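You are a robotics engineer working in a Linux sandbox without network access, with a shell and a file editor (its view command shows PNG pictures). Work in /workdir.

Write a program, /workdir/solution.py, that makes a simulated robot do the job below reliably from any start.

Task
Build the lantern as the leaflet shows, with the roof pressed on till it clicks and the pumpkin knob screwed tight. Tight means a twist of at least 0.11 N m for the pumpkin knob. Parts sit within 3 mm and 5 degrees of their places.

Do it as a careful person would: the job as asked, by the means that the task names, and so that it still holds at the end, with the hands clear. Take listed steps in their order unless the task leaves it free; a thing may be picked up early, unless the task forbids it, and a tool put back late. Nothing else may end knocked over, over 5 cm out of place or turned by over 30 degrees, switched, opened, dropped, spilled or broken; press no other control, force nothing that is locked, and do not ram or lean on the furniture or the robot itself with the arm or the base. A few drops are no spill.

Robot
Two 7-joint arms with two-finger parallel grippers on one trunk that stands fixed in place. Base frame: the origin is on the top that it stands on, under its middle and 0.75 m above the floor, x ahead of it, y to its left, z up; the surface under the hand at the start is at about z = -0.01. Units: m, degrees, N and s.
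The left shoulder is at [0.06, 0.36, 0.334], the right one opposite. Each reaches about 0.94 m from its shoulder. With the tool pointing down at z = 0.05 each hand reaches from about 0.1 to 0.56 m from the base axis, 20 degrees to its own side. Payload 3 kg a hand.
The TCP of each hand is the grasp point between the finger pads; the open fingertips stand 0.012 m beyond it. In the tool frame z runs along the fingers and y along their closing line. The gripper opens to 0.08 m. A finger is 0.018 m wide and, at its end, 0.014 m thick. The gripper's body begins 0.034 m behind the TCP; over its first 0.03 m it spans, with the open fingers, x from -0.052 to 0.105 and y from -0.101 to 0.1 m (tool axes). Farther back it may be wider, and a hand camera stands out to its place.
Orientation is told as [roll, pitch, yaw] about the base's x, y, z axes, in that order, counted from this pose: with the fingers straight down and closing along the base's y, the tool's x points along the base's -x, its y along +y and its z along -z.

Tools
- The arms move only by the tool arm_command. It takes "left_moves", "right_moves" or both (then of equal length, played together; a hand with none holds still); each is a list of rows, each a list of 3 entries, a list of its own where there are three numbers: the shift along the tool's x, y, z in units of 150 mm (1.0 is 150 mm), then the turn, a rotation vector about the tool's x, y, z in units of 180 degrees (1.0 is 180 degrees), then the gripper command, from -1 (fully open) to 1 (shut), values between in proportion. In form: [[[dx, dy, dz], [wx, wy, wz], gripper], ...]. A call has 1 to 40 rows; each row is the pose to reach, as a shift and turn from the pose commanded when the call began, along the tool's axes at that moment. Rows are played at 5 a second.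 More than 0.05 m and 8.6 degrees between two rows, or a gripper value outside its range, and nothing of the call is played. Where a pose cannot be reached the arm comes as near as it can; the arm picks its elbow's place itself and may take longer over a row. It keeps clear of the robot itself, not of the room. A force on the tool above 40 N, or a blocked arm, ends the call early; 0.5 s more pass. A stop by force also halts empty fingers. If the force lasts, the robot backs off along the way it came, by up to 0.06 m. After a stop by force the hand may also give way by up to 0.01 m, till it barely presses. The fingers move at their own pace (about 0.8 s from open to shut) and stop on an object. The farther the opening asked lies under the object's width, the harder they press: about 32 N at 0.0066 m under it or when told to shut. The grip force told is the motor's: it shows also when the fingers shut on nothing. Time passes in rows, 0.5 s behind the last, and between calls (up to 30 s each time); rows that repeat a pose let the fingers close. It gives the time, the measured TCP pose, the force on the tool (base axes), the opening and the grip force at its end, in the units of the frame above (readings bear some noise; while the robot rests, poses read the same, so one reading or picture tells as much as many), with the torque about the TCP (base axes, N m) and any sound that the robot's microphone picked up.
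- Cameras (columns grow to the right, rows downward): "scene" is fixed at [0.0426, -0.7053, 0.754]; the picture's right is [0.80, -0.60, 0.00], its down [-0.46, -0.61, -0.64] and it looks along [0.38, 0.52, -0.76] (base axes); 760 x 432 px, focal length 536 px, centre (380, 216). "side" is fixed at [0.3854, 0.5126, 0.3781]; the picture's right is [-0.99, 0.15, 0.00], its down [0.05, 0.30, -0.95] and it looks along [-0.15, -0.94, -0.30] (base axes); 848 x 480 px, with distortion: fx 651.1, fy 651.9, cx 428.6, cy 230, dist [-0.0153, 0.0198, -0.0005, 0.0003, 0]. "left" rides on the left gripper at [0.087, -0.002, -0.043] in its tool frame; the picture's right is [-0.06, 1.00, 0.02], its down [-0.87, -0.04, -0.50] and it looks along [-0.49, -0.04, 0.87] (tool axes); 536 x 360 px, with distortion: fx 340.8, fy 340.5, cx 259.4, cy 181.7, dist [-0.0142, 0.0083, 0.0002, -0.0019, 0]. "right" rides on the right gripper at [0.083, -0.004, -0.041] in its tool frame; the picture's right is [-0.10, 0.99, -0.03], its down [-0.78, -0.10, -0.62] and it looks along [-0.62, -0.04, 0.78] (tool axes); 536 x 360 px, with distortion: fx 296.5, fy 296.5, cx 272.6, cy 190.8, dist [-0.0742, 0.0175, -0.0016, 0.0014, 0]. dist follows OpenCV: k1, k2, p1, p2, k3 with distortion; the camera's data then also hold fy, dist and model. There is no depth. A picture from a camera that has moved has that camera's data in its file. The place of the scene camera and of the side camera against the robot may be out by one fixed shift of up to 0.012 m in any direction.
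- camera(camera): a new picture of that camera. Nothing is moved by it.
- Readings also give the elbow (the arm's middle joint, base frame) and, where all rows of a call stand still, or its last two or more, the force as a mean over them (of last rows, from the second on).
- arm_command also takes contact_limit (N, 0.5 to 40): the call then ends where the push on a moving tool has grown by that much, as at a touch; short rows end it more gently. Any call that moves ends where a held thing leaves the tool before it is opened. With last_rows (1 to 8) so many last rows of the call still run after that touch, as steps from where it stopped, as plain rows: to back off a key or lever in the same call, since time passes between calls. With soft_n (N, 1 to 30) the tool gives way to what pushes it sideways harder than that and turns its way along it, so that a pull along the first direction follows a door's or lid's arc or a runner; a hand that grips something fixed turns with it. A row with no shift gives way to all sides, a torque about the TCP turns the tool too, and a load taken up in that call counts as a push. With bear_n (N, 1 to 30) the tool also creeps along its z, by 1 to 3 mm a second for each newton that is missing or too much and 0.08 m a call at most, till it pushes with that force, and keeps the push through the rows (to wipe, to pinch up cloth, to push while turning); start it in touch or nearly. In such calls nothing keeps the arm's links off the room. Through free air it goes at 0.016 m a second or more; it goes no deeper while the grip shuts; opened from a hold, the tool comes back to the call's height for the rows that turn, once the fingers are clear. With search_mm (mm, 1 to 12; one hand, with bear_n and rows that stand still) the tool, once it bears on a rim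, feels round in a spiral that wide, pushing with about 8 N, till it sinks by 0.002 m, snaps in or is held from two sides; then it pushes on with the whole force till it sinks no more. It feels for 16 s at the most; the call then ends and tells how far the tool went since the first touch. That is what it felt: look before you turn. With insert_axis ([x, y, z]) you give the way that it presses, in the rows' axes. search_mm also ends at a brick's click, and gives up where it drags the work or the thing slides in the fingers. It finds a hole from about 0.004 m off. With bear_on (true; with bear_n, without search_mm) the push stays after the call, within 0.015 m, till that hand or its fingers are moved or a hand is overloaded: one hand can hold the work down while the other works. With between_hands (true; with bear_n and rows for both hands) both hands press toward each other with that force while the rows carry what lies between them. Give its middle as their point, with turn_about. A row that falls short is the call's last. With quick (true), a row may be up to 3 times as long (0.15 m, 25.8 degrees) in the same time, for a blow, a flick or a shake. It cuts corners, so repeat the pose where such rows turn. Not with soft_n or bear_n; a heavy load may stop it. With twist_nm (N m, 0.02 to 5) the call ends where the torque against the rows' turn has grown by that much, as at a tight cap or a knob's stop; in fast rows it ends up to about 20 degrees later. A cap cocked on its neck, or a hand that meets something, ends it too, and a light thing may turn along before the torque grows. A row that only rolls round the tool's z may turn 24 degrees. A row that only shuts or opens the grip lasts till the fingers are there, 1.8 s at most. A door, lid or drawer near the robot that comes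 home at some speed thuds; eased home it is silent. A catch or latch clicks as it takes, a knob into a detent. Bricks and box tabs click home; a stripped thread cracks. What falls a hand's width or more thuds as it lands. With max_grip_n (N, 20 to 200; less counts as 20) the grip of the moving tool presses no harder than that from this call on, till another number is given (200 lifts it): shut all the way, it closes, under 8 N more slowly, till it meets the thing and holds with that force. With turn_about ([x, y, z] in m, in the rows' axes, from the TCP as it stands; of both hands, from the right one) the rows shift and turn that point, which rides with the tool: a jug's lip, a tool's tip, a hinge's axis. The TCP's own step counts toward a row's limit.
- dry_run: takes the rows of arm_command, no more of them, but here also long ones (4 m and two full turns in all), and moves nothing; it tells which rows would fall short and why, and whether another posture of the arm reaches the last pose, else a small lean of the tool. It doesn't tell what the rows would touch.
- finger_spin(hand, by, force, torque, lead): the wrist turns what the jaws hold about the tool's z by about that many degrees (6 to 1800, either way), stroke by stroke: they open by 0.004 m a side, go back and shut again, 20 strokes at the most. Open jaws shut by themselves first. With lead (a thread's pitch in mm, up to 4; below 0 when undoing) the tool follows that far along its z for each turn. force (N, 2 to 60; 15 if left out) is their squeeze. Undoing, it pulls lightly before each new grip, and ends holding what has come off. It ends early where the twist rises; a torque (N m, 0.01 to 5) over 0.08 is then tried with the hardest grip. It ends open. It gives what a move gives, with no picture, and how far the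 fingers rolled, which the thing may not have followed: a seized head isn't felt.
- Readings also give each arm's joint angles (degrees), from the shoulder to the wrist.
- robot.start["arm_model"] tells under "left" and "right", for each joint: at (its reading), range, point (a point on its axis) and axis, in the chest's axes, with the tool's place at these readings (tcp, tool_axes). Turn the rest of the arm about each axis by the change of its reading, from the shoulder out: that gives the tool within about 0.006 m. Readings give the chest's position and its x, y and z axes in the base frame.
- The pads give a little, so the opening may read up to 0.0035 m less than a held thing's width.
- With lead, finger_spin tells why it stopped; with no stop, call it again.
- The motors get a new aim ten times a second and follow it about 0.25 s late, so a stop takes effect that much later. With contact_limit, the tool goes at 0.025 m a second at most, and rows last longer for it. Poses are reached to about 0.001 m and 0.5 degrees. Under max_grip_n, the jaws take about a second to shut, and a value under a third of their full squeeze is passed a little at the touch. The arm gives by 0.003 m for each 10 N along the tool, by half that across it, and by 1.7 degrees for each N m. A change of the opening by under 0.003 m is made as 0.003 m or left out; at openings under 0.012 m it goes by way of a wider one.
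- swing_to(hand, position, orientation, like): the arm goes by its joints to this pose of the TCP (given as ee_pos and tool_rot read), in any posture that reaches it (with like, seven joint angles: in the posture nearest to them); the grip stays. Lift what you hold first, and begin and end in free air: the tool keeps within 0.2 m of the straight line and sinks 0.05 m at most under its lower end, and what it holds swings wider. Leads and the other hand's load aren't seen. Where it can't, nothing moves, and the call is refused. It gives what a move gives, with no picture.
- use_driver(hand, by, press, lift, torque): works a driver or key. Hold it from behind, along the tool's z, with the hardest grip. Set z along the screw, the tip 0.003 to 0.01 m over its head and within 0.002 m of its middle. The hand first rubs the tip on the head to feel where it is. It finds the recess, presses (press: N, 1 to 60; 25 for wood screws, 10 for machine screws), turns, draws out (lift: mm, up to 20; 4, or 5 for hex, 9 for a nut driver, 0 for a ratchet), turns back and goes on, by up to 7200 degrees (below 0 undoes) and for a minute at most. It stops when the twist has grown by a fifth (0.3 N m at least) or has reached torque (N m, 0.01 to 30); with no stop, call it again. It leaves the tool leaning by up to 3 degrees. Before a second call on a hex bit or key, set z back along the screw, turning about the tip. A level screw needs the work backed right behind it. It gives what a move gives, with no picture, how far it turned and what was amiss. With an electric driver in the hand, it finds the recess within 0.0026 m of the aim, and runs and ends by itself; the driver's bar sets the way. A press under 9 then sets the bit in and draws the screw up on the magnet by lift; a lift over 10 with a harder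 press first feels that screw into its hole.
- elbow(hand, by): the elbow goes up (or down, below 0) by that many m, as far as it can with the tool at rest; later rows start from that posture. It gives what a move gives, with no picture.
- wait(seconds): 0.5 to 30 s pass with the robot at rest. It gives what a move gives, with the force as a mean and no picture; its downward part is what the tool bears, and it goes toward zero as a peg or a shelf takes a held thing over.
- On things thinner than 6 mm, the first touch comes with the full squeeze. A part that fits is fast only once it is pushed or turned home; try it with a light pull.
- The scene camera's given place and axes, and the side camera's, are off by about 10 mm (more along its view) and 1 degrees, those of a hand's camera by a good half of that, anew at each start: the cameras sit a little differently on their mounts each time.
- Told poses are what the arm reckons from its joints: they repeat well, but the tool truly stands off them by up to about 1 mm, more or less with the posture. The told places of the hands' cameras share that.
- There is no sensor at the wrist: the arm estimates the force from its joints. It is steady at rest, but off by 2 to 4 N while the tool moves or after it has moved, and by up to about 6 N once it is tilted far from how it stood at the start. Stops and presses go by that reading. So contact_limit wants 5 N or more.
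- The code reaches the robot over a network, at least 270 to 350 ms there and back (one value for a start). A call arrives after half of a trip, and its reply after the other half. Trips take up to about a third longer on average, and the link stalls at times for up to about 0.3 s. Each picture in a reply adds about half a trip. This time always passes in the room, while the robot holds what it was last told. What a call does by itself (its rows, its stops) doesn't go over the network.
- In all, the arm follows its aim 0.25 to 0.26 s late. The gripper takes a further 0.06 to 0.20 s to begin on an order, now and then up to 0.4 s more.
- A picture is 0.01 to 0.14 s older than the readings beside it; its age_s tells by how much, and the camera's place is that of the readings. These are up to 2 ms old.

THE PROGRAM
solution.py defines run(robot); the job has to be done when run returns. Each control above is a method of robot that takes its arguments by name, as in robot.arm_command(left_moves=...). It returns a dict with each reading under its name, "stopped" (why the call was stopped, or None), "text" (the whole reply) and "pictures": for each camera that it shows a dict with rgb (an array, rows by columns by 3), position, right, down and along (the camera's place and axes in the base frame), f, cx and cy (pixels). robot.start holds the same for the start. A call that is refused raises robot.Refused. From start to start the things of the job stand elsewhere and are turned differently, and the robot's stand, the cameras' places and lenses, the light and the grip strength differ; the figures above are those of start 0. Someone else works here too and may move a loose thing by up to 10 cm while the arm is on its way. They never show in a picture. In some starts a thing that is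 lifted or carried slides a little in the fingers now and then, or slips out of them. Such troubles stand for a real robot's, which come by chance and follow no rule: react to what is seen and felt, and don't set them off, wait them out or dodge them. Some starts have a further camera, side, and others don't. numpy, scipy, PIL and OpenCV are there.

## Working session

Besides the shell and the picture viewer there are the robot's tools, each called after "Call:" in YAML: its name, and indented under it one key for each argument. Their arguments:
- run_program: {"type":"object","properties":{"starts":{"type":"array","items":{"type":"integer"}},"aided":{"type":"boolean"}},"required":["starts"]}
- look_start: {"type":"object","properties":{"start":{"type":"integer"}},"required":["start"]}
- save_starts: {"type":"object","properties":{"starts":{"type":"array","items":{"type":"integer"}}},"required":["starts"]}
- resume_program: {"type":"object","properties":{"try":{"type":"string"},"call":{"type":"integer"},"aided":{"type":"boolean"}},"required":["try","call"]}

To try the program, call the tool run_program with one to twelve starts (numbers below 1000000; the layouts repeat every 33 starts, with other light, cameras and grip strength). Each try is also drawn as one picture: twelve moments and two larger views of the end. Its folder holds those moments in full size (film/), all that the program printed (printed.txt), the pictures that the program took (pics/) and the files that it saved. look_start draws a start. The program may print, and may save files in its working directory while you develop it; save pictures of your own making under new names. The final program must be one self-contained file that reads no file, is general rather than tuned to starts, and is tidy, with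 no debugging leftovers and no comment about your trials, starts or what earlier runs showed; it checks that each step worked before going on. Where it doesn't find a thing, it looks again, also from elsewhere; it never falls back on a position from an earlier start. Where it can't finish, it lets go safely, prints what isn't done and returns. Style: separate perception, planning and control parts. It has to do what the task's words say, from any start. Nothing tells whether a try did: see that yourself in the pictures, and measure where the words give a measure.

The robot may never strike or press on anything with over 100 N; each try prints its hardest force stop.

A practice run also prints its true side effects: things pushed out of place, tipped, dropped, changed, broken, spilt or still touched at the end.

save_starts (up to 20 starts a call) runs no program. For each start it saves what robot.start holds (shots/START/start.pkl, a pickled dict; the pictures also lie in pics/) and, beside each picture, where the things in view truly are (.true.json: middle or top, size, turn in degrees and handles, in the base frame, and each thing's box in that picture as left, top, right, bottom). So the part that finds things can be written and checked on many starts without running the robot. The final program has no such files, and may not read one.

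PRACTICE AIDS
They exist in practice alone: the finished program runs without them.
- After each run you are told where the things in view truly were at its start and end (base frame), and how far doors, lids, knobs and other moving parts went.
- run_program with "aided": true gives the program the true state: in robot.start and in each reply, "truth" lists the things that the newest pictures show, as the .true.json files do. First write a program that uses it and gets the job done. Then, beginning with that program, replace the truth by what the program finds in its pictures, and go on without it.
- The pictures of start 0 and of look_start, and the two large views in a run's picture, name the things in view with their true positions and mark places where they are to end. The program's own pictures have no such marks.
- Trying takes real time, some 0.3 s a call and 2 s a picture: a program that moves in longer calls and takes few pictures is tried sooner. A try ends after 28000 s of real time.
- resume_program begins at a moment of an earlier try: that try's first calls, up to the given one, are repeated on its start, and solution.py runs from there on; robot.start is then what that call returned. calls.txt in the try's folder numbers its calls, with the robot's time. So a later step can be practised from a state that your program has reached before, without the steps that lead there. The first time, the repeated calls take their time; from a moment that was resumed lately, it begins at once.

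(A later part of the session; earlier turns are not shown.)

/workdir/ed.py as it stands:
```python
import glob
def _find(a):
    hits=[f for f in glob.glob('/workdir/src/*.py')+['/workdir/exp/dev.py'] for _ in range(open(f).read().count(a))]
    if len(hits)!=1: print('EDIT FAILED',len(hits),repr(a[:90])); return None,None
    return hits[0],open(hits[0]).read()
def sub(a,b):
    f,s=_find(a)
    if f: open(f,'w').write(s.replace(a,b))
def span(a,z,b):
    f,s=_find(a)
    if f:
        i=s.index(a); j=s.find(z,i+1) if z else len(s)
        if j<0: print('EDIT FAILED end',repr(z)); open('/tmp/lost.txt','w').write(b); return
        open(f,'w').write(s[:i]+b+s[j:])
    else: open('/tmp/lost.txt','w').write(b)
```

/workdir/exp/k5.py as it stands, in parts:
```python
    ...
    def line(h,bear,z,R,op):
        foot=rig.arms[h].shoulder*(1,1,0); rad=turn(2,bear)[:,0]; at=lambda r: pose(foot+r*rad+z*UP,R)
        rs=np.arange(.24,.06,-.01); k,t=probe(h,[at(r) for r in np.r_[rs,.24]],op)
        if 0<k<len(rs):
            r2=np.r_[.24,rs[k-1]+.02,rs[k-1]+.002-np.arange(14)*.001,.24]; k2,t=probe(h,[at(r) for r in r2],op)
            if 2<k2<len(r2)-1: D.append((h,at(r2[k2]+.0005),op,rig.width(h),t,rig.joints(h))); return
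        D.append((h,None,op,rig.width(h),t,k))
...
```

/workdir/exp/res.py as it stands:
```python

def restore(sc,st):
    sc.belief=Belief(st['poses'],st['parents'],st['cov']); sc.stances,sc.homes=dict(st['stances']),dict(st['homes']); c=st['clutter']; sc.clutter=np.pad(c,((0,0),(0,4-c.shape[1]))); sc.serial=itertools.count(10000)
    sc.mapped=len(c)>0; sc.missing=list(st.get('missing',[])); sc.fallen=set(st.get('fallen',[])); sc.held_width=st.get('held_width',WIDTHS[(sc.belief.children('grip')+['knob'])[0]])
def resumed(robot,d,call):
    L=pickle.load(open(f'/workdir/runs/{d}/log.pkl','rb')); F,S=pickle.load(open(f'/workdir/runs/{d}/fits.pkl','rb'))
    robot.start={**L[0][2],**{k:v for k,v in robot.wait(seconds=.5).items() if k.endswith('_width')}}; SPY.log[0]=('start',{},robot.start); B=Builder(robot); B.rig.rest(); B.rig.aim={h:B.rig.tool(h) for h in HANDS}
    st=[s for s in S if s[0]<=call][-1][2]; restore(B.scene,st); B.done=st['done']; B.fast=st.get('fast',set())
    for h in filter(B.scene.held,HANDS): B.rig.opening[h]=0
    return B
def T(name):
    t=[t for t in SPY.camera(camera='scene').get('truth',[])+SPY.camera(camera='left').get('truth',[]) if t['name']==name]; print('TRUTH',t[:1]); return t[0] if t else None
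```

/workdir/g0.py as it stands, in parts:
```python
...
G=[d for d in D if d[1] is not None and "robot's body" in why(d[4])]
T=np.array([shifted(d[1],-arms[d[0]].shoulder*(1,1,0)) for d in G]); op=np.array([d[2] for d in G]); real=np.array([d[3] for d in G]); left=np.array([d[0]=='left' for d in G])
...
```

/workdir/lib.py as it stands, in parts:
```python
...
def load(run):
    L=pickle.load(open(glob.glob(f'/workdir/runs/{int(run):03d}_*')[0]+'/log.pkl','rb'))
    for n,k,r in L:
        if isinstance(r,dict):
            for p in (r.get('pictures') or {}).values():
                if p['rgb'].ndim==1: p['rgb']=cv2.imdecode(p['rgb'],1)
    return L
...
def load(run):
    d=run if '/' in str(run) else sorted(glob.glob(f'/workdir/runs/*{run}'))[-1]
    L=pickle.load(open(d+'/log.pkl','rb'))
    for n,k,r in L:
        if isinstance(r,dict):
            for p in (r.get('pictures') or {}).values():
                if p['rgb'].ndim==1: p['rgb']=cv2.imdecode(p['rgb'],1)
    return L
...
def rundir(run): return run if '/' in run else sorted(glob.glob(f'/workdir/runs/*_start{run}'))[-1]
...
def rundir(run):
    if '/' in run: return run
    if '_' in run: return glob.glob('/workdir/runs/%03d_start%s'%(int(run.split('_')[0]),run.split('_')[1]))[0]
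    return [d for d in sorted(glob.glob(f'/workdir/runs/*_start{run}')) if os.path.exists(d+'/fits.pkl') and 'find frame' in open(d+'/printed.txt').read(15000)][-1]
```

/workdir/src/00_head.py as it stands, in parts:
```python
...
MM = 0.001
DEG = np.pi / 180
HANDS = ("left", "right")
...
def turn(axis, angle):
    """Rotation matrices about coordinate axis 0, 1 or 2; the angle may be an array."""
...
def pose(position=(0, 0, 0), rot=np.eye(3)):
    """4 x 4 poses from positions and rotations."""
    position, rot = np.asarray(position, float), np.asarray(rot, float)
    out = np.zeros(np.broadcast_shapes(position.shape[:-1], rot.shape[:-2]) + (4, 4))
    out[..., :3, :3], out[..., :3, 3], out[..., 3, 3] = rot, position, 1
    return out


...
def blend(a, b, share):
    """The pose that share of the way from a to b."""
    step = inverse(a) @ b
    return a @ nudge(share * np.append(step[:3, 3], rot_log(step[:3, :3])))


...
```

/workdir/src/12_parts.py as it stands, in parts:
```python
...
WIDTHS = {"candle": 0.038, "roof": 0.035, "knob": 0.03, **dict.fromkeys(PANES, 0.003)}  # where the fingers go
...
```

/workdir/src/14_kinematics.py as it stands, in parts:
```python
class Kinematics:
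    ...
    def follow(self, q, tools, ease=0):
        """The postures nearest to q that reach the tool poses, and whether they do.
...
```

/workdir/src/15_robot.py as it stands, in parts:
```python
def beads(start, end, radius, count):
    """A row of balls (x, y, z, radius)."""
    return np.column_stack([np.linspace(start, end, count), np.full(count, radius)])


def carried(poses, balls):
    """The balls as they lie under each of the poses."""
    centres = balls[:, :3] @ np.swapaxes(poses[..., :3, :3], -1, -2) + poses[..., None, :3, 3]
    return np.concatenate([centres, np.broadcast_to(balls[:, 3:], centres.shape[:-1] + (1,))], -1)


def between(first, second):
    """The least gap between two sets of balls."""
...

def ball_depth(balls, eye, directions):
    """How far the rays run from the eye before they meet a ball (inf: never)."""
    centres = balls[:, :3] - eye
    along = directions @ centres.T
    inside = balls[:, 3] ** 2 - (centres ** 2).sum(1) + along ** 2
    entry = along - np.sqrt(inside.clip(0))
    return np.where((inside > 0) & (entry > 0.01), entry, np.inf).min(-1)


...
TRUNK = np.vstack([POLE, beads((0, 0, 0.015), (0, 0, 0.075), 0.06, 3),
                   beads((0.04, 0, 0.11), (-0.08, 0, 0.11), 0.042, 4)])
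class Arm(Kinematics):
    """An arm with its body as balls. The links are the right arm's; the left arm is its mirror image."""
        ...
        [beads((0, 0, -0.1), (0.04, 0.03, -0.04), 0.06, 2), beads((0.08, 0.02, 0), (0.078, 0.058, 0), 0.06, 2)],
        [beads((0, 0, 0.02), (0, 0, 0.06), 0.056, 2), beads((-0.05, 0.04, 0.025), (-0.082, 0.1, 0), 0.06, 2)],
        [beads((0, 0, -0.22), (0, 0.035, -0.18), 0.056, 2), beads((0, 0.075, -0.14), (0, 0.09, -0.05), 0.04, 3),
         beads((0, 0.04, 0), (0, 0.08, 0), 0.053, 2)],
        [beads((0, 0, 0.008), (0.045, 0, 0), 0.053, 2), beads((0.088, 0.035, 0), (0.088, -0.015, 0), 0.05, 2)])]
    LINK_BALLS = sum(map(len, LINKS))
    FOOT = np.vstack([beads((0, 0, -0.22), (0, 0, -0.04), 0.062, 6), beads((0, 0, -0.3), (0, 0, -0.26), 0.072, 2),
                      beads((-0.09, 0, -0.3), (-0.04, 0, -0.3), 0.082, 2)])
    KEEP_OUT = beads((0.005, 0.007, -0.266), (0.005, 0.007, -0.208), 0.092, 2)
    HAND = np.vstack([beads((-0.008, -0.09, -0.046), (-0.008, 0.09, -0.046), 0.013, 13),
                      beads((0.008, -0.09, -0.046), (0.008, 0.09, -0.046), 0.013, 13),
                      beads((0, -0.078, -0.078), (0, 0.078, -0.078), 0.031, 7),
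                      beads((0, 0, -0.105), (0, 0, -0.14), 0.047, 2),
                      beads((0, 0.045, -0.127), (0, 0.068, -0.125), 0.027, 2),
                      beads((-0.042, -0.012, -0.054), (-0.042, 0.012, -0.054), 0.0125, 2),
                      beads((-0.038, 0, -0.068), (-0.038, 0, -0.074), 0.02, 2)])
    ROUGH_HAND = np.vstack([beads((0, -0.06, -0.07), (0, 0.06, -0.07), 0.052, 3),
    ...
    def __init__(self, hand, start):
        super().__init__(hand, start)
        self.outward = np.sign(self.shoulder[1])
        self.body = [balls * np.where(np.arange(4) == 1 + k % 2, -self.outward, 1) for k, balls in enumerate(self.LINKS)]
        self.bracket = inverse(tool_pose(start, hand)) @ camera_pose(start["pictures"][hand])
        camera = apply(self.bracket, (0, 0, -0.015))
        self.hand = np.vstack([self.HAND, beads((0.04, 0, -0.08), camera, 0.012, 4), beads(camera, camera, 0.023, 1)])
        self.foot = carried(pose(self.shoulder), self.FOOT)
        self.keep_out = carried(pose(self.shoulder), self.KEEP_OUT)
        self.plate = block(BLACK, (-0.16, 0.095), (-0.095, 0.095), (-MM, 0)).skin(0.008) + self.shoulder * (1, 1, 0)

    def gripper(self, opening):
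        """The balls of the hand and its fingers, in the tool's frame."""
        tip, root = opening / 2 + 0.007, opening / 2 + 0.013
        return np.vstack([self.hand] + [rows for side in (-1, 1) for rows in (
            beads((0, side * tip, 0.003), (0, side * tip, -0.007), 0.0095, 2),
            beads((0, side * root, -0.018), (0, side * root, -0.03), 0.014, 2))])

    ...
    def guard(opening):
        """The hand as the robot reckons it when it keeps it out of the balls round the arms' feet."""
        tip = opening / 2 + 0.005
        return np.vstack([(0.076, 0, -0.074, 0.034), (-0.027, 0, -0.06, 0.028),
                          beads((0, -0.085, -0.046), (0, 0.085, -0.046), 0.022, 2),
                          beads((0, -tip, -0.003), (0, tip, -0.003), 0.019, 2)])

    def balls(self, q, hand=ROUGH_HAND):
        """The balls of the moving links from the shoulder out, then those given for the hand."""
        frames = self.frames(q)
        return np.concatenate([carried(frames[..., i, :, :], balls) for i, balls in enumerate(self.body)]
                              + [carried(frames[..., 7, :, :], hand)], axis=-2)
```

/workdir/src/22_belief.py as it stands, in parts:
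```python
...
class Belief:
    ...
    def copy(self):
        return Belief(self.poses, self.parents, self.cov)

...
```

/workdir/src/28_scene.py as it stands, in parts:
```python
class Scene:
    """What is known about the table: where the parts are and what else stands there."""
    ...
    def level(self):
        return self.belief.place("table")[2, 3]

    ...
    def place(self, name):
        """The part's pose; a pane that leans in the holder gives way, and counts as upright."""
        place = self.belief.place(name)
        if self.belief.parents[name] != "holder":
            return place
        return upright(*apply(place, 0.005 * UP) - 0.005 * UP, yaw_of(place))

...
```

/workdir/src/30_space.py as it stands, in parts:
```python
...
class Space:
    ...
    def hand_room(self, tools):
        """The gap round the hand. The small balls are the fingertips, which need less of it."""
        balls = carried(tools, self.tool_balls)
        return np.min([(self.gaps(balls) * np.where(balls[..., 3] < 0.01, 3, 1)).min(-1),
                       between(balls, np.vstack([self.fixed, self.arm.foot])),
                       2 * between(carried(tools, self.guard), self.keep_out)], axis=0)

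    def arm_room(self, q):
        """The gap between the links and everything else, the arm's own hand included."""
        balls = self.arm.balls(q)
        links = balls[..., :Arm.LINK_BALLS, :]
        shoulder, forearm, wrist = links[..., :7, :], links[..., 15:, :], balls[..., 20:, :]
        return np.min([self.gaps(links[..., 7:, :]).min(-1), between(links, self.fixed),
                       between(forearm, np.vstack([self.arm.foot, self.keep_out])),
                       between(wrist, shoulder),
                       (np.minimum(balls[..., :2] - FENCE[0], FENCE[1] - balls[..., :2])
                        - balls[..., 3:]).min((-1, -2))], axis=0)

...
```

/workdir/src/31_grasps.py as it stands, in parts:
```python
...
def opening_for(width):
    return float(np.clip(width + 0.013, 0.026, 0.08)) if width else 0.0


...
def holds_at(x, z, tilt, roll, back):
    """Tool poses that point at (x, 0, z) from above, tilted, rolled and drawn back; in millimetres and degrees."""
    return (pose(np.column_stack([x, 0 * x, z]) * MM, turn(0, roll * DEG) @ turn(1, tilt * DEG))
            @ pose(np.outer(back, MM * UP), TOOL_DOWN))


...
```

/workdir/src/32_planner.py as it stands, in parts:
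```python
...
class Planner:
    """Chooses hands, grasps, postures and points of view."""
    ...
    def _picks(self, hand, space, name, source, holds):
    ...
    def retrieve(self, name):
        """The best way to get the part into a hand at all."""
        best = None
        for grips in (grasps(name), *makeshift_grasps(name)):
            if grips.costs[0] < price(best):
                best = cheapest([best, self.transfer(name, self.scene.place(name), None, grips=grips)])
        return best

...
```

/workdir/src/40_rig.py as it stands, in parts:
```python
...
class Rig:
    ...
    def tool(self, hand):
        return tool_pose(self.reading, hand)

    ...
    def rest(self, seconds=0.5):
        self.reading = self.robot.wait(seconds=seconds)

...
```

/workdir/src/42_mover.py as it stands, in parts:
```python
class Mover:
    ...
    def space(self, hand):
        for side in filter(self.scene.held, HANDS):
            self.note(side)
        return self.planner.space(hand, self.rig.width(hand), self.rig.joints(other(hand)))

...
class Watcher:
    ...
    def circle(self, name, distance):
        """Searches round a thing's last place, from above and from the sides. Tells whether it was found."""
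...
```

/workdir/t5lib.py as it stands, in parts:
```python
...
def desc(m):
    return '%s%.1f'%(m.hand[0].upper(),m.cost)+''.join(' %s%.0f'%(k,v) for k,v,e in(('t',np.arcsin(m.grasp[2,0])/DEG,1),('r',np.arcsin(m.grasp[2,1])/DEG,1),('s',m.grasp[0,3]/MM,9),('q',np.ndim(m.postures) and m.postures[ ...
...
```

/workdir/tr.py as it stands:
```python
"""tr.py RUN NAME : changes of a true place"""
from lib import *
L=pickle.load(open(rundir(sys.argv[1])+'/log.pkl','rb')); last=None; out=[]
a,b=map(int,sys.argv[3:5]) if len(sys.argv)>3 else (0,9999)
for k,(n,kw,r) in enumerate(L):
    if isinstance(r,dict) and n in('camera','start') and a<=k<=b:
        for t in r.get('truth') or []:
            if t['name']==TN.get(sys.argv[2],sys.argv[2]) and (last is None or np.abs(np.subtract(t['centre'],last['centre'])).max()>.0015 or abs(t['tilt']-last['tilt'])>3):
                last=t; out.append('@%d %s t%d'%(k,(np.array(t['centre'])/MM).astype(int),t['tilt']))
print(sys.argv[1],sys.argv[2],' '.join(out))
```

```bash
cd /workdir && cat > g2.py <<'E'
from g0 import *
from scipy.optimize import least_squares
def hand(x,o):
    H=x[:28].reshape(-1,4); H=np.vstack([H[:1]*(-1,1,1,1),H[1:2]*(-1,1,1,1),H]); s=np.zeros(len(H)); s[[0,2]]=1
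    H=H[None]+o[:,None,None]/2*s[None,:,None]*np.array([0,1,0,0]); return np.concatenate([H,H*(1,-1,1,1)],1)
def foot(x): 
    k=x[28:]; return np.vstack([beads(k[0:3],k[3:6],.09,9),beads(k[6:9],k[9:12],k[12],5)])
x0=np.r_[8,13,11,6, 8,88,-46,16, 107,12,-68,5, 97,12,-52,5, -46,14,-51,13, 0,80,-71,28, 0,60,-125,25,   5,6,48,5,6,130, -70,2,56,-70,2,90,90]*MM
def err(x): return between(carried(T,hand(x,real)[0]) if 0 else np.concatenate([np.einsum('nij,nmj->nmi',T[:,:3,:3],hand(x,real)[...,:3])+T[:,None,:3,3],hand(x,real)[...,3:]],-1),foot(x))
if __name__=='__main__':
    x=x0
    for s in (.002,.001,.0005): x=least_squares(lambda x:np.r_[err(x),(x-x0)*.03],x,loss='cauchy',f_scale=s,max_nfev=40).x
    e=err(x)/MM; print(np.percentile(e[~left],[0,1,5,25,50,75,85,90,95]).round(1),np.percentile(e[left],[0,5,25,50,75,85,90]).round(1)); print((x[:28].reshape(-1,4)/MM).round(1).tolist(),(x[28:]/MM).round(1))
    pickle.dump(x,open('/tmp/g2.pkl','wb'))
    b=np.concatenate([np.einsum('nij,nmj->nmi',T[:,:3,:3],hand(x,real)[...,:3])+T[:,None,:3,3],hand(x,real)[...,3:]],-1); K=foot(x)
    g=np.linalg.norm(b[:,:,None,:3]-K[:,:3],axis=-1)-b[:,:,None,3]-K[:,3]; i,j=np.unravel_index(g.reshape(len(g),-1).argmin(1),g.shape[1:])
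    for k in range(9): m=(i%9==k)&~left; print(k,m.sum(),np.percentile(e[m],[5,25,50,75,90]).round(1) if m.any() else '')
    rows=[]
    for n in np.flatnonzero((e>3)&~left):
        arm=arms['right']; q=G[n][5][None]; a=arm.tool(q[0])
        for s in np.linspace(0,1,12): q,ok=arm.follow(q,blend(a,G[n][1],s)[None])
        B=arm.balls(q[0],arm.gripper(real[n])); sh=B[:7]; rest=B[20:]; gg=np.linalg.norm(rest[:,None,:3]-sh[:,:3],axis=-1)-rest[:,None,3]-sh[:,3]; a,c=np.unravel_index(gg.argmin(),gg.shape)
        rows.append((round(e[n]),int(T[n,2,3]/MM),int(gg.min()/MM),int(a+20),int(c),int(between(B[15:Arm.LINK_BALLS],arm.keep_out)/MM),int(between(B[20:],arm.foot)/MM),int(between(B[15:],TRUNK)/MM),int(q[0,1]/DEG),int(q[0,3]/DEG),int(q[0,4]/DEG),int(q[0,5]/DEG)))
    rows=np.array(rows); print(len(rows)); print(rows[rows[:,2].argsort()][::4])
E
python3 g2.py
```

```text
[-48.  -18.6 -10.8  -0.5   0.1   0.9   2.7  15.3  43.5] [-26.8 -15.6  -8.8  -0.8   6.1  11.9  12.4]
[[7.9, 12.7, 10.4, 6.1], [8.4, 87.8, -46.2, 16.6], [106.9, 11.2, -68.2, 5.6], [93.6, 10.8, -51.0, 6.8], [-54.9, 16.3, -42.8, 0.3], [-4.2, 81.8, -80.2, 25.1], [-0.0, 60.0, -125.0, 25.0]] [  5.8   6.2  54.    5.3   6.3 136.4 -69.8   0.2  55.7 -69.4   0.   94.3  88.7]
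0 227 [-13.6  -1.3   0.1   1.9  19. ]
1 163 [-1.4 -0.5  0.1  0.7  1.9]
2 125 [-15.7  -0.8  -0.1   1.1  19.5]
3 90 [-1.3 -0.5 -0.   0.5  1.2]
4 77 [-0.5 -0.2  0.   0.4  2.7]
5 103 [-7.1 -0.5  0.   0.6  1.1]
6 75 [-0.4 -0.   2.6 43.8 69.3]
7 13 [-2.  -0.3 -0.   0.3  0.7]
8 0 
125
[[  20   43    0   20    3   61   42  257   -2 -180  -11  157]
 [  37   52    7   21    0  100   67  404  -20 -171  -41  134]
 [  11   40   19   21    3   57   33  282    0 -180  -17  158]
 [  51  194   24   71    2  181   10  108  -49 -179   -6  105]
 [  60  106   26   22    0  119   86  218  -23 -175   11  134]
 [  23    4   29   21    2   18   -1  391   14 -175  -56  164]
 [  41  145   31   21    0  128   49  395  -34 -175  -52  108]
 [  40   55   35   22    0  106   65  415   -2 -174  -10  143]
 [  16   54   38   22    0   72   46  242   -5 -180   21  150]
 [  26    9   43   21    2   24   20  173   12 -176  -39  164]
 [  35   28   46   21    2   37   25  100    6 -175  -45  160]
 [  58  174   47   21    3  164   44  365  -36 -177  -16  116]
 [   4   57   48   21    3  116   24   10   62 -160  -53   91]
 [  60   68   52   22    0  118   83  456   -6 -175   -1  140]
 [   5    3   54   21    2   21   24  256   15 -177  -27  162]
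 [  48   94   55   21    2  103   62  133  -13 -177  -24  135]
 [  84   40   56   22    0   97   90  253    6 -172   41  157]
 [  67   33   57   22    0   80   75  141    6 -174   11  159]
 [  24  134   60   22    0  144   61  269  -28 -178  -15  115]
 [  23   59   61   21    3  107   37  406   -1 -175   -8  138]
 [  33   44   63   22    0   95   59  394    3 -174   -3  143]
 [  31  124   66   22    0  143   71  341  -25 -177  -11  122]
 [  16    1   72   20    2   37   42  285   15 -177  -11  164]
 [  44   74   80   22    0  110   82  135   -7 -175    3  138]
 [  20   44   82   22    0   88   47  377    3 -174  -12  141]
 [  13   58   89   22    1  113   34  383   -2 -175    4  143]
 [  82   27   91   22    2   76   74  -11    7 -174   26  167]
 [   3   65  101   22    0  107   34  236    5 -170   12  124]
 [   4   67  117   21    3  112   33  177    6 -169    2  122]
 [   4  145  122   64    2  158   27  397    7 -160    5   91]
 [   3   49  157   22    2  119   32  217   17 -163    3  119]
 [   4   38  200   22    1  136   28  279   28 -155    4  111]]
```

```bash
cd /workdir && cat > g3.py <<'E'
from g2 import *
x=pickle.load(open('/tmp/g2.pkl','rb')); e=err(x)/MM
b=np.concatenate([np.einsum('nij,nmj->nmi',T[:,:3,:3],hand(x,real)[...,:3])+T[:,None,:3,3],hand(x,real)[...,3:]],-1); K=foot(x)
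g=np.linalg.norm(b[:,:,None,:3]-K[:,:3],axis=-1)-b[:,:,None,3]-K[:,3]; i,j=np.unravel_index(g.reshape(len(g),-1).argmin(1),g.shape[1:])
c=b[np.arange(len(b)),i]; im=np.full((760,1400,3),255,np.uint8)
for a in range(-150,151,30): cv2.line(im,(int(700+a*4.3),0),(int(700+a*4.3),760),(200,200,200)); cv2.putText(im,str(a),(int(700+a*4.3),15),0,.5,(0,0,0))
for z in (0,.05,.1,.15): cv2.line(im,(0,int(690-z*3400)),(1400,int(690-z*3400)),(200,200,200))
for p,ei,l in zip(c,e,left):
    if ei>12: continue
    u=(int(700+np.arctan2(p[1],p[0])/DEG*4.3),int(690-p[2]*3400))
    if abs(ei)<1: cv2.circle(im,u,2+2*int(l),(0,160,0),-1+2*int(l))
    else: cv2.putText(im,'%.0f'%abs(ei)+'L'*int(l),u,0,.4,(0,0,255) if ei>0 else (255,0,0))
cv2.imwrite('v/a.png',im)
E
python3 g3.py
```

```text
(no output)
```

View /workdir/v/a.png

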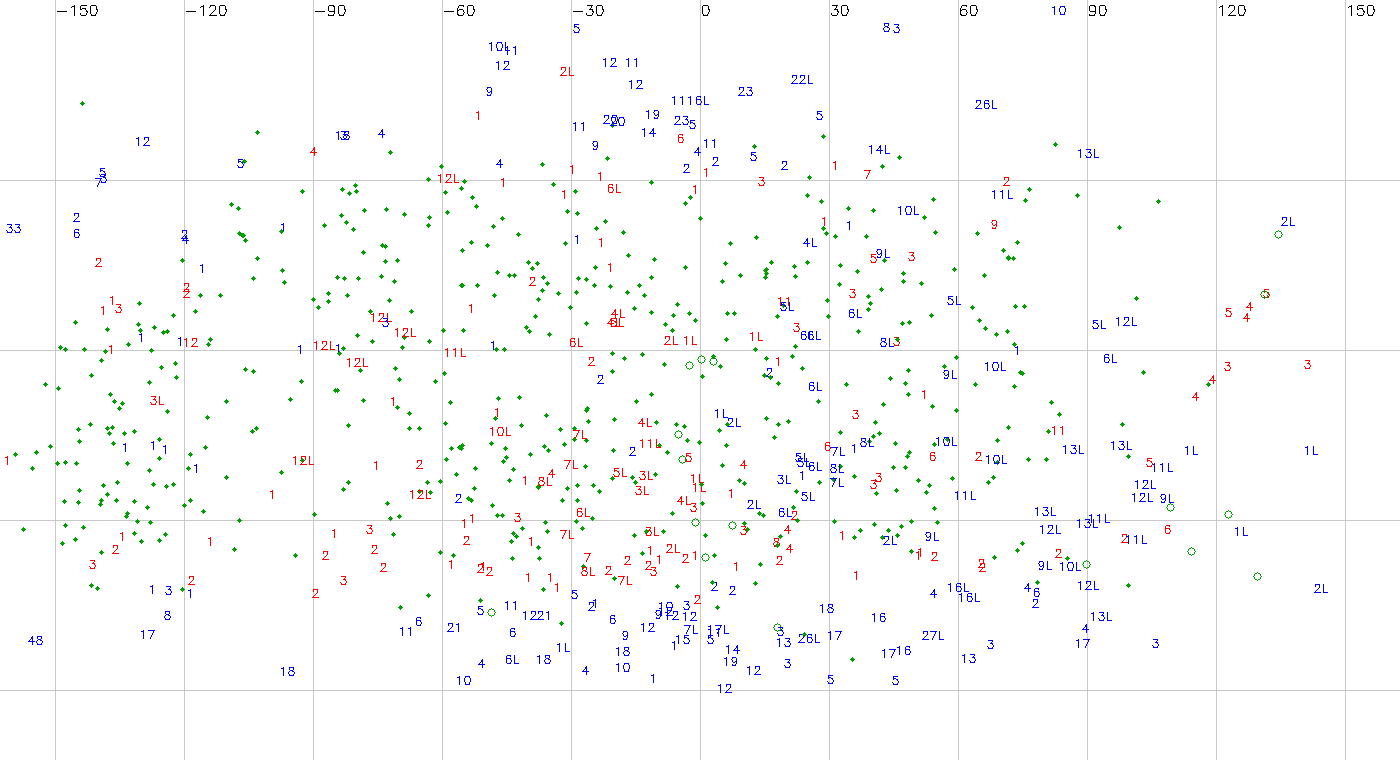

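```bash
cd /workdir && cat > g4.py <<'E'
from g0 import *
from scipy.optimize import least_squares
def hand(x):
    H=x[:28].reshape(-1,4); f=beads(H[0,:3],H[6,:3],H[0,3],3); f=np.vstack([f,f*(-1,1,1,1)])
    bar=beads(H[1,:3],H[1,:3]*(1,.2,1),H[1,3],3); B=np.vstack([f,bar,bar*(-1,1,1,1),H[2:6]]); s=np.arange(len(B))<6
    B=B[None]+real[:,None,None]/2*s[None,:,None]*np.array([0,1,0,0]); return np.concatenate([B,B*(1,-1,1,1)],1)
def gaps(x):
    B=hand(x); c=np.einsum('nij,nmj->nmi',T[:,:3,:3],B[...,:3])+T[:,None,:3,3]; c[left,:,1]*=-1
    K=x[28:].reshape(2,5).copy(); K[0,3]=.09; off=c[:,:,None]-K[:,:3]; a,b=np.hypot(off[...,0],off[...,1])-K[:,3],abs(off[...,2])-K[:,4]
    return np.hypot(a.clip(0),b.clip(0))+np.minimum(np.maximum(a,b),0)-B[...,3:]
def err(x): return gaps(x).min((1,2))
x0=np.r_[8,13,10,6, 8,88,-46,16, 107,12,-68,5, 94,11,-51,7, -50,14,-46,6, -4,82,-80,25, 10,22,-30,0,   5.5,6.2,93,90,55, -70,0,75,89,38]*MM
x=x0
for s in (.003,.002,.001,.0005): x=least_squares(lambda x:np.r_[err(x),(x-x0)*.03],x,loss='cauchy',f_scale=s,max_nfev=30).x
e=err(x)/MM; print(np.percentile(e[~left],[0,1,5,25,50,75,85,90,95]).round(1),np.percentile(e[left],[0,5,25,50,75,85,90]).round(1)); print((x[:28].reshape(-1,4)/MM).round(1).tolist(),(x[28:]/MM).round(1))
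g=gaps(x); i,j=np.unravel_index(g.reshape(len(g),-1).argmin(1),g.shape[1:])
for k in range(16): m=(i%16==k)&(e<12); print(k,m.sum(),np.percentile(e[m],[5,25,50,75,95]).round(1) if m.any() else '')
E
python3 g4.py
```

```text
[-6.7 -3.6 -1.4 -0.3  0.1  0.7  2.2 18.1 42.4] [-6.5 -1.3 -0.4  0.   0.5  0.7  2. ]
[[6.0, 10.8, 6.2, 10.7], [7.4, 85.8, -47.1, 18.8], [107.6, 11.8, -68.5, 4.6], [94.5, 11.1, -51.1, 6.0], [-52.6, 15.7, -45.1, 3.4], [-1.5, 78.8, -77.6, 28.2], [5.6, 20.8, -32.7, -0.0]] [  5.5   6.3  97.1  90.   59.4 -69.1   2.   76.3  90.2  36.6]
0 123 [-2.7 -0.5 -0.1  0.3  0.9]
1 3 [-0.  -0.   0.   0.4  0.7]
2 0 
3 187 [-1.4 -0.4  0.1  0.8  4.3]
4 15 [-0.6 -0.3  0.1  0.7  2.7]
5 0 
6 107 [-1.3 -0.5 -0.1  0.4  1.4]
7 2 [0.2 0.6 1.1 1.7 2.1]
8 0 
9 183 [-1.4 -0.5  0.   0.4  1.1]
10 2 [0.2 0.5 0.9 1.3 1.7]
11 0 
12 73 [-0.5 -0.2  0.   0.2  0.6]
13 123 [-2.8 -0.3  0.   0.3  1.1]
14 71 [-0.6 -0.2  0.   0.3  3.6]
15 15 [-2.3 -0.1 -0.1  0.2  0.9]
```

```bash
cd /workdir && cat > /tmp/e.py <<'E'
from ed import *
sub('''def ball_depth(''','''def outside(balls, drums):
    """The least gap between the balls and upright drums (x, y, z, radius, half height)."""
    off = balls[..., None, :3] - drums[:, :3]
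    sideways, lengthwise = np.hypot(off[..., 0], off[..., 1]) - drums[:, 3], abs(off[..., 2]) - drums[:, 4]
    return (np.hypot(sideways.clip(0), lengthwise.clip(0)) - balls[..., 3:]).min((-1, -2))


def ball_depth(''')
sub('''    KEEP_OUT = beads((0.005, 0.007, -0.266), (0.005, 0.007, -0.208), 0.092, 2)''','''    KEEP_OUT = np.array([(0.0055, 0.0063, -0.237, 0.0905, 0.06), (-0.069, 0.002, -0.258, 0.091, 0.037)])''')
sub('''carried(pose(self.shoulder), self.KEEP_OUT)''','''self.KEEP_OUT * (1, -self.outward, 1, 1, 1) + np.pad(self.shoulder, (0, 2))''')
span('''        """The hand as the robot reckons it''','''    def balls(self, q''','''        """The hand as the robot reckons it when it keeps it out of the drums round the arms' feet."""
        side = opening / 2 / MM
        quarter = np.array([(6, side + 11, 6, 11), (6, side + 16, -13, 6), (7, 86, -47, 19), (7, 45, -47, 19)])
        half = np.vstack([quarter, quarter * (-1, 1, 1, 1),
                          (0, 79, -78, 28), (-53, 16, -45, 3), (108, 12, -68, 5), (95, 11, -51, 6)])
        return np.vstack([half, half * (1, -1, 1, 1)]) * MM

''')
sub('2 * between(carried(tools, self.guard), self.keep_out)','2 * outside(carried(tools, self.guard), self.keep_out)')
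sub('between(forearm, np.vstack([self.arm.foot, self.keep_out])),','between(forearm, self.arm.foot), outside(forearm, self.keep_out),')
E
PYTHONPATH=. python3 /tmp/e.py; ./mk exp/dev.py; python3 tr.py 37_53 knob 420 780; python3 tr.py 37_49 knob 470 780;  python3 tr.py 37_43 candle; python3 tr.py 37_16 knob 460 560; cat t18.py; ./seg 37_49 509 660 'camera|update|STEP|dry_run|find' | grep -v ' sw .*g [0-9.]* [0-9.]*$' | cut -c1-215 | head -50
```

```text
37_53 knob @421 [  77 -472   13] t0 @553 [  60 -487   14] t69 @608 [  50 -505   11] t141 @690 [  38 -518   11] t142 @728 [  16 -537   14] t44
37_49 knob @472 [ 139 -473    9] t0 @661 [ 183 -433    9] t0 @692 [130 -90  54] t0 @705 [130 -90   9] t0 @723 [ 248 -222  192] t0 @727 [ 247 -223  163] t0 @731 [ 248 -223  159] t0 @735 [ 248 -222  153] t0 @778 [ 248 -222  151] t0
37_43 candle @0 [ 125 -452   26] t0
37_16 knob @462 [ 139 -473    8] t0 @489 [ 181 -433    8] t0 @522 [ 360 -130   53] t0 @533 [ 360 -130    8] t0 @550 [ 248 -222  192] t0 @554 [ 248 -223  162] t1 @558 [ 247 -223  158] t1
"""t18.py SCENE... : next plan at last state"""
from t5lib import *
for a in sys.argv[1:]:
    pl=any_scene(a); sc=pl.scene; sc.caution=float(a[0]!="r"); name="knob" if a=="r20" else next(n for n in SEATS if sc.belief.parents[n]!=SEATS[n][0]); t=time.time()
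    d=lambda m: m and desc(m)+' w%d'%(m.width/MM)
    print(a,name,sc.belief.parents[name],'trouble %.1f'%pl.trouble(name),'retr',d(pl.retrieve(name)),'seat',d(pl.transfer(name,None,sc.seat(name))),'%.0fs'%(time.time()-t),end=' ')
    m=pl.shove(name); print('shove',m and (m.name,d(m),((m.place-sc.place(m.name))[:2,3]/MM).round()),'%.0fs'%(time.time()-t),flush=True)
PLAN knob [None None]
Setback: neither hand has room to get the knob to its seat
PLAN knob [None None]
Setback: neither hand has room to get the knob to its seat
PLAN shove [('right' 'knob' 7.5 0 [1.0 -6.0 47.0] [0.1 -0.8 -0.6] [-66 14 35 -172 -57 124 -123])]
#510 go R [0.0148 -0.5658 0.1943] [33.5 44.0 -80.9] q [-107 -9 -5 155 10 87 -22] F [-3.2 -3.1 1.5] -0.16 g 0.0 28.0
#517 go R [0.1782 -0.4619 0.0797] [42.5 -31.7 139.1] q [ -64 2 47 171 -34 58 -136] F [-0.2 -0.1 -4.7] -0.04 g 0.0 27.6 {'stopped': "stopped in row 7 (right hand): the arm was blocked (arm near the robot's body); the
#518 go R [0.2227 -0.446 0.1173] [42.5 -31.7 139.1] q [ -58 -5 51 166 -19 66 -145] F [-2.1 0.8 -4.4] 0.01 g 0.0 27.9
Setback: the right hand did not get hold of the knob
PLAN shove [('right' 'knob' 7.9 0 [-10.0 -10.0 45.0] [-0.3 -0.2 -0.9] [20 27 -25 -168 145 187 109])]
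#526 go R [0.2903 -0.3568 0.2352] [-9.3 63.1 31.5] q [ 17 -6 2 149 -20 99 -9] F [-0.2 -1.6 -3.9] -0.1 g 0.0 28.5
# sw REFUSED it found no way there; nothing moved
# sw REFUSED it found no way there; nothing moved
# sw REFUSED it found no way there; nothing moved
# sw REFUSED it found no way there; nothing moved
# sw REFUSED it found no way there; nothing moved
# sw REFUSED it found no way there; nothing moved
# sw REFUSED it found no way there; nothing moved
# sw REFUSED it found no way there; nothing moved
# sw REFUSED it found no way there; nothing moved
PLAN shove [('right' 'knob' 15.5 0 [-6.0 -3.0 47.0] [-0.7 -0.3 -0.6] [-66 14 35 -172 -57 124 -123])]
#554 go R [0.2204 -0.4784 0.1114] [10.1 10.2 107.0] q [ 8 2 -16 164 145 -23 99] F [0.1 -1.3 -2.8] 0.01 g 0.0 27.9
#564 go R [0.1765 -0.4635 0.0795] [42.5 -32.0 139.3] q [ -62 2 45 171 -34 58 -136] F [-0.3 -0.1 -2.3] -0.15 g 0.0 27.9 {'stopped': "stopped in row 7 (right hand): the arm was blocked (arm near the robot's body); the
#565 go R [0.2205 -0.4479 0.1169] [42.5 -32.0 139.4] q [ -56 -5 49 166 -20 66 -145] F [0.2 0.0 -2.7] -0.2 g 0.0 27.9
Setback: the right hand did not get hold of the knob
PLAN shove [('right' 'knob' 15.8 0 [-10.0 -10.0 45.0] [-0.3 -0.2 -0.9] [20 27 -25 -168 145 187 109])]
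#574 go R [0.2899 -0.3568 0.2351] [-9.6 63.0 31.1] q [ 16 -7 4 149 -20 99 -9] F [-2.0 -1.4 -4.6] -0.04 g 0.0 28.2
# sw REFUSED it found no way there; nothing moved
# sw REFUSED it found no way there; nothing moved
# sw REFUSED it found no way there; nothing moved
# sw REFUSED it found no way there; nothing moved
# sw REFUSED it found no way there; nothing moved
# sw REFUSED it found no way there; nothing moved
# sw REFUSED it found no way there; nothing moved
# sw REFUSED it found no way there; nothing moved
# sw REFUSED it found no way there; nothing moved
PLAN shove [('right' 'knob' 6.7 0 [-2.0 -10.0 46.0] [-0.8 -0.1 -0.6] [-35 13 3 -169 -40 128 29])]
#603 go R [0.2485 -0.4701 0.0873] [13.9 9.4 117.2] q [ 8 12 -10 159 143 -22 98] F [1.1 -1.0 -1.2] -0.16 g 0.0 27.9
#612 go R [0.1601 -0.4821 0.0595] [-31.0 45.5 -33.3] q [-33 9 6 167 -33 56 26] F [-0.5 0.9 -3.7] 0.02 g 0.0 28.3
#615 go R [0.137 -0.4845 0.0416] [-30.9 45.5 -33.3] q [-34 13 3 169 -40 52 29] F [0.3 0.8 -2.8] -0.07 g 0.0 27.8
#616 go R [0.1371 -0.4845 0.0417] [-30.9 45.5 -33.3] q [-34 13 3 169 -40 52 29] F [0.2 0.7 -2.9] -0.09 g 0.0 28.4
#617 go R [0.137 -0.4845 0.0417] [-30.9 45.5 -33.3] q [-34 13 3 169 -40 52 29] F [0.3 0.7 -2.9] -0.09 g 0.0 28.4
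#618 go R [0.1371 -0.4845 0.0417] [-30.9 45.5 -33.3] q [-34 13 3 169 -40 52 29] F [0.3 0.7 -2.8] -0.09 g 0.0 28.4
#619 go R [0.137 -0.4845 0.0417] [-30.9 45.5 -33.3] q [-34 13 3 169 -40 52 29] F [0.2 0.7 -2.8] -0.07 g 0.0 27.6
#620 go R [0.137 -0.4845 0.0417] [-30.9 45.5 -33.3] q [-34 13 3 169 -40 52 29] F [0.3 0.7 -2.9] -0.09 g 0.0 27.5
#621 go R [0.137 -0.4845 0.0417] [-30.9 45.5 -33.3] q [-34 13 3 169 -40 52 29] F [0.3 0.7 -2.9] -0.09 g 0.0 28.0
#622 go R [0.137 -0.4845 0.0417] [-30.9 45.5 -33.3] q [-34 13 3 169 -40 52 29] F [0.4 0.7 -2.9] -0.08 g 0.0 27.8
#623 go R [0.137 -0.4845 0.0417] [-30.9 45.5 -33.3] q [-34 13 3 169 -40 52 29] F [0.4 0.7 -2.9] -0.09 g 0.0 27.8
#624 go R [0.137 -0.4845 0.0417] [-30.9 45.5 -33.3] q [-34 13 3 169 -40 52 29] F [0.4 0.7 -2.9] -0.08 g 0.0 28.1
#625 go R [0.1371 -0.4845 0.0417] [-30.9 45.5 -33.3] q [-34 13 3 169 -40 52 29] F [0.4 0.7 -2.9] -0.09 g 0.0 28.4
```

```bash
cd /workdir && cat > t26.py <<'E'
"""t26.py RUN:NAME : dense look at the feasible grasps"""
from t5lib import *
def step_scene(r,name,k=0):
    d=rundir(r); F,S=pickle.load(open(d+'/fits.pkl','rb')); st=[x for x in S if len(x[2]['clutter']) and x[1]==name][k][2]; sc=Scene(); restore(sc,st)
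    S0=pickle.load(open(d+'/log.pkl','rb'))[0][2]; return Planner({h:Arm(h,S0) for h in HANDS},sc)
if __name__=='__main__':
  r,name=sys.argv[1].split(':'); pl=step_scene(r,name); sc=pl.scene; rng=np.random.default_rng(0); src=sc.place(name); N=60000
  x,tilt,roll,back,spin=rng.uniform(-5,5,N),rng.uniform(-75,75,N),rng.uniform(-10,10,N)*(name=='knob'),rng.uniform(2,8,N),rng.uniform(0,2*np.pi,N)
  z=np.full(N,13.) if name=='knob' else rng.uniform(15,50,N)
  holds=pose(rot=turn(2,spin))@holds_at(x,z,tilt,roll,back)
  for c in (1,0):
    sc.caution=c; t=time.time(); m=pl.retrieve(name); sp=pl.space('right',opening_for(WIDTHS[name]),without=[name]); t1=time.time()-t
    g=np.concatenate([outside(carried(h,sp.guard),sp.keep_out) for h in np.array_split(src@holds,20)]); ok=np.flatnonzero(g>.001); hr=sp.hand_room(src@holds[ok]); ok2=ok[hr>.002]; hr=hr[hr>.002]
    cost,P=pl._picks('right',sp,name,src,holds[ok2[:1500]]) if len(ok2) else (np.zeros(0),0)
    print(r,name,'lv %.0f'%(sc.level()/MM),'caution',c,'now',m and desc(m),'%.0fs'%t1,'guard',len(ok),'hand',len(ok2),'reach',np.isfinite(cost).sum())
    for k in np.argsort(cost)[:min(2,np.isfinite(cost).sum())]: i=ok2[k]; print('   cost %.1f x %.0f z %.0f tilt %.0f roll %.0f back %.0f room %.1f guard %.1f'%(cost[k],x[i],z[i],tilt[i],roll[i],back[i],hr[k]/MM,g[i]/MM),(P[k,-1]/DEG).round())
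E
./par t26.py 37_53:knob 37_20:knob 37_49:knob 37_16:knob 37_43:candle 36_10:candle 37_6:knob 37_37:knob
```

```text
37_53 knob lv -2 caution 1 now None 2s guard 7066 hand 261 reach 2
   cost 2.4 x 2 z 13 tilt 52 roll 7 back 7 room 4.0 guard 3.3 [-139.   23.   29. -168.   -2.  137.    5.]
   cost 2.6 x 0 z 13 tilt 53 roll 3 back 6 room 2.2 guard 3.0 [-140.   25.   29. -167.   -6.  136.   13.]
37_53 knob lv -2 caution 0 now R4.4 t52 1s guard 7066 hand 438 reach 173
   cost 1.7 x 5 z 13 tilt 50 roll 1 back 7 room 8.1 guard 9.6 [ -89.   19.   -1. -167.   11.  136.   -3.]
   cost 1.7 x 4 z 13 tilt 47 roll -4 back 7 room 9.6 guard 4.8 [ -84.   17.   -0. -169.    4.  139.    5.]
37_20 knob lv -1 caution 1 now None 2s guard 6976 hand 321 reach 2
   cost 2.4 x 2 z 13 tilt 52 roll 7 back 7 room 4.0 guard 2.6 [-140.   23.   29. -168.   -2.  137.    5.]
   cost 2.7 x 0 z 13 tilt 53 roll 3 back 6 room 2.3 guard 2.3 [-141.   25.   30. -167.   -5.  136.   13.]
37_20 knob lv -1 caution 0 now R4.4 t52 1s guard 6976 hand 434 reach 165
   cost 1.6 x 4 z 13 tilt 48 roll -3 back 7 room 9.8 guard 7.4 [ -88.   17.    2. -168.    4.  137.    5.]
   cost 1.7 x 5 z 13 tilt 50 roll 1 back 7 room 8.1 guard 8.9 [ -88.   18.   -1. -167.   12.  135.   -3.]
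37_49 knob lv -5 caution 1 now None 2s guard 14401 hand 0 reach 0
37_49 knob lv -5 caution 0 now None 2s guard 14401 hand 0 reach 0
37_16 knob lv -6 caution 1 now None 2s guard 14205 hand 0 reach 0
37_16 knob lv -6 caution 0 now None 1s guard 14205 hand 0 reach 0
37_43 candle lv -9 caution 1 now None 1s guard 5230 hand 0 reach 0
37_43 candle lv -9 caution 0 now None 0s guard 5230 hand 0 reach 0
36_10 candle lv -7 caution 1 now None 1s guard 5222 hand 0 reach 0
36_10 candle lv -7 caution 0 now None 0s guard 5222 hand 0 reach 0
37_6 knob lv -8 caution 1 now R4.2 t52 2s guard 7496 hand 697 reach 245
   cost 1.3 x 5 z 13 tilt 44 roll -6 back 8 room 14.4 guard 7.8 [ -93.   17.   -2. -170.   16.  142.    5.]
   cost 1.3 x 3 z 13 tilt 47 roll -2 back 8 room 12.2 guard 7.4 [ -91.   19.   -2. -168.    9.  140.    1.]
37_6 knob lv -8 caution 0 now R4.0 t43 r8 2s guard 7496 hand 761 reach 617
   cost 1.3 x 5 z 13 tilt 44 roll -6 back 8 room 14.4 guard 7.8 [ -93.   17.   -2. -170.   16.  142.    5.]
   cost 1.3 x 3 z 13 tilt 47 roll -2 back 8 room 12.2 guard 7.4 [ -91.   19.   -2. -168.    9.  140.    1.]
37_37 knob lv -1 caution 1 now R4.4 t52 3s guard 7701 hand 369 reach 67
   cost 1.8 x 5 z 13 tilt 51 roll -3 back 8 room 6.9 guard 5.6 [ -51.   19.    1. -167.  -12.  135.    5.]
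   cost 1.9 x 4 z 13 tilt 50 roll -3 back 6 room 6.8 guard 3.4 [ -54.   18.   -0. -167.   -8.  136.    5.]
37_37 knob lv -1 caution 0 now R4.3 t52 2s guard 7701 hand 380 reach 222
   cost 1.6 x 4 z 13 tilt 49 roll 1 back 7 room 9.3 guard 4.9 [ -61.   18.   -3. -168.    8.  137.   -3.]
   cost 1.6 x 5 z 13 tilt 49 roll -1 back 7 room 8.7 guard 6.0 [ -58.   18.   -1. -167.   -1.  136.    1.]
```

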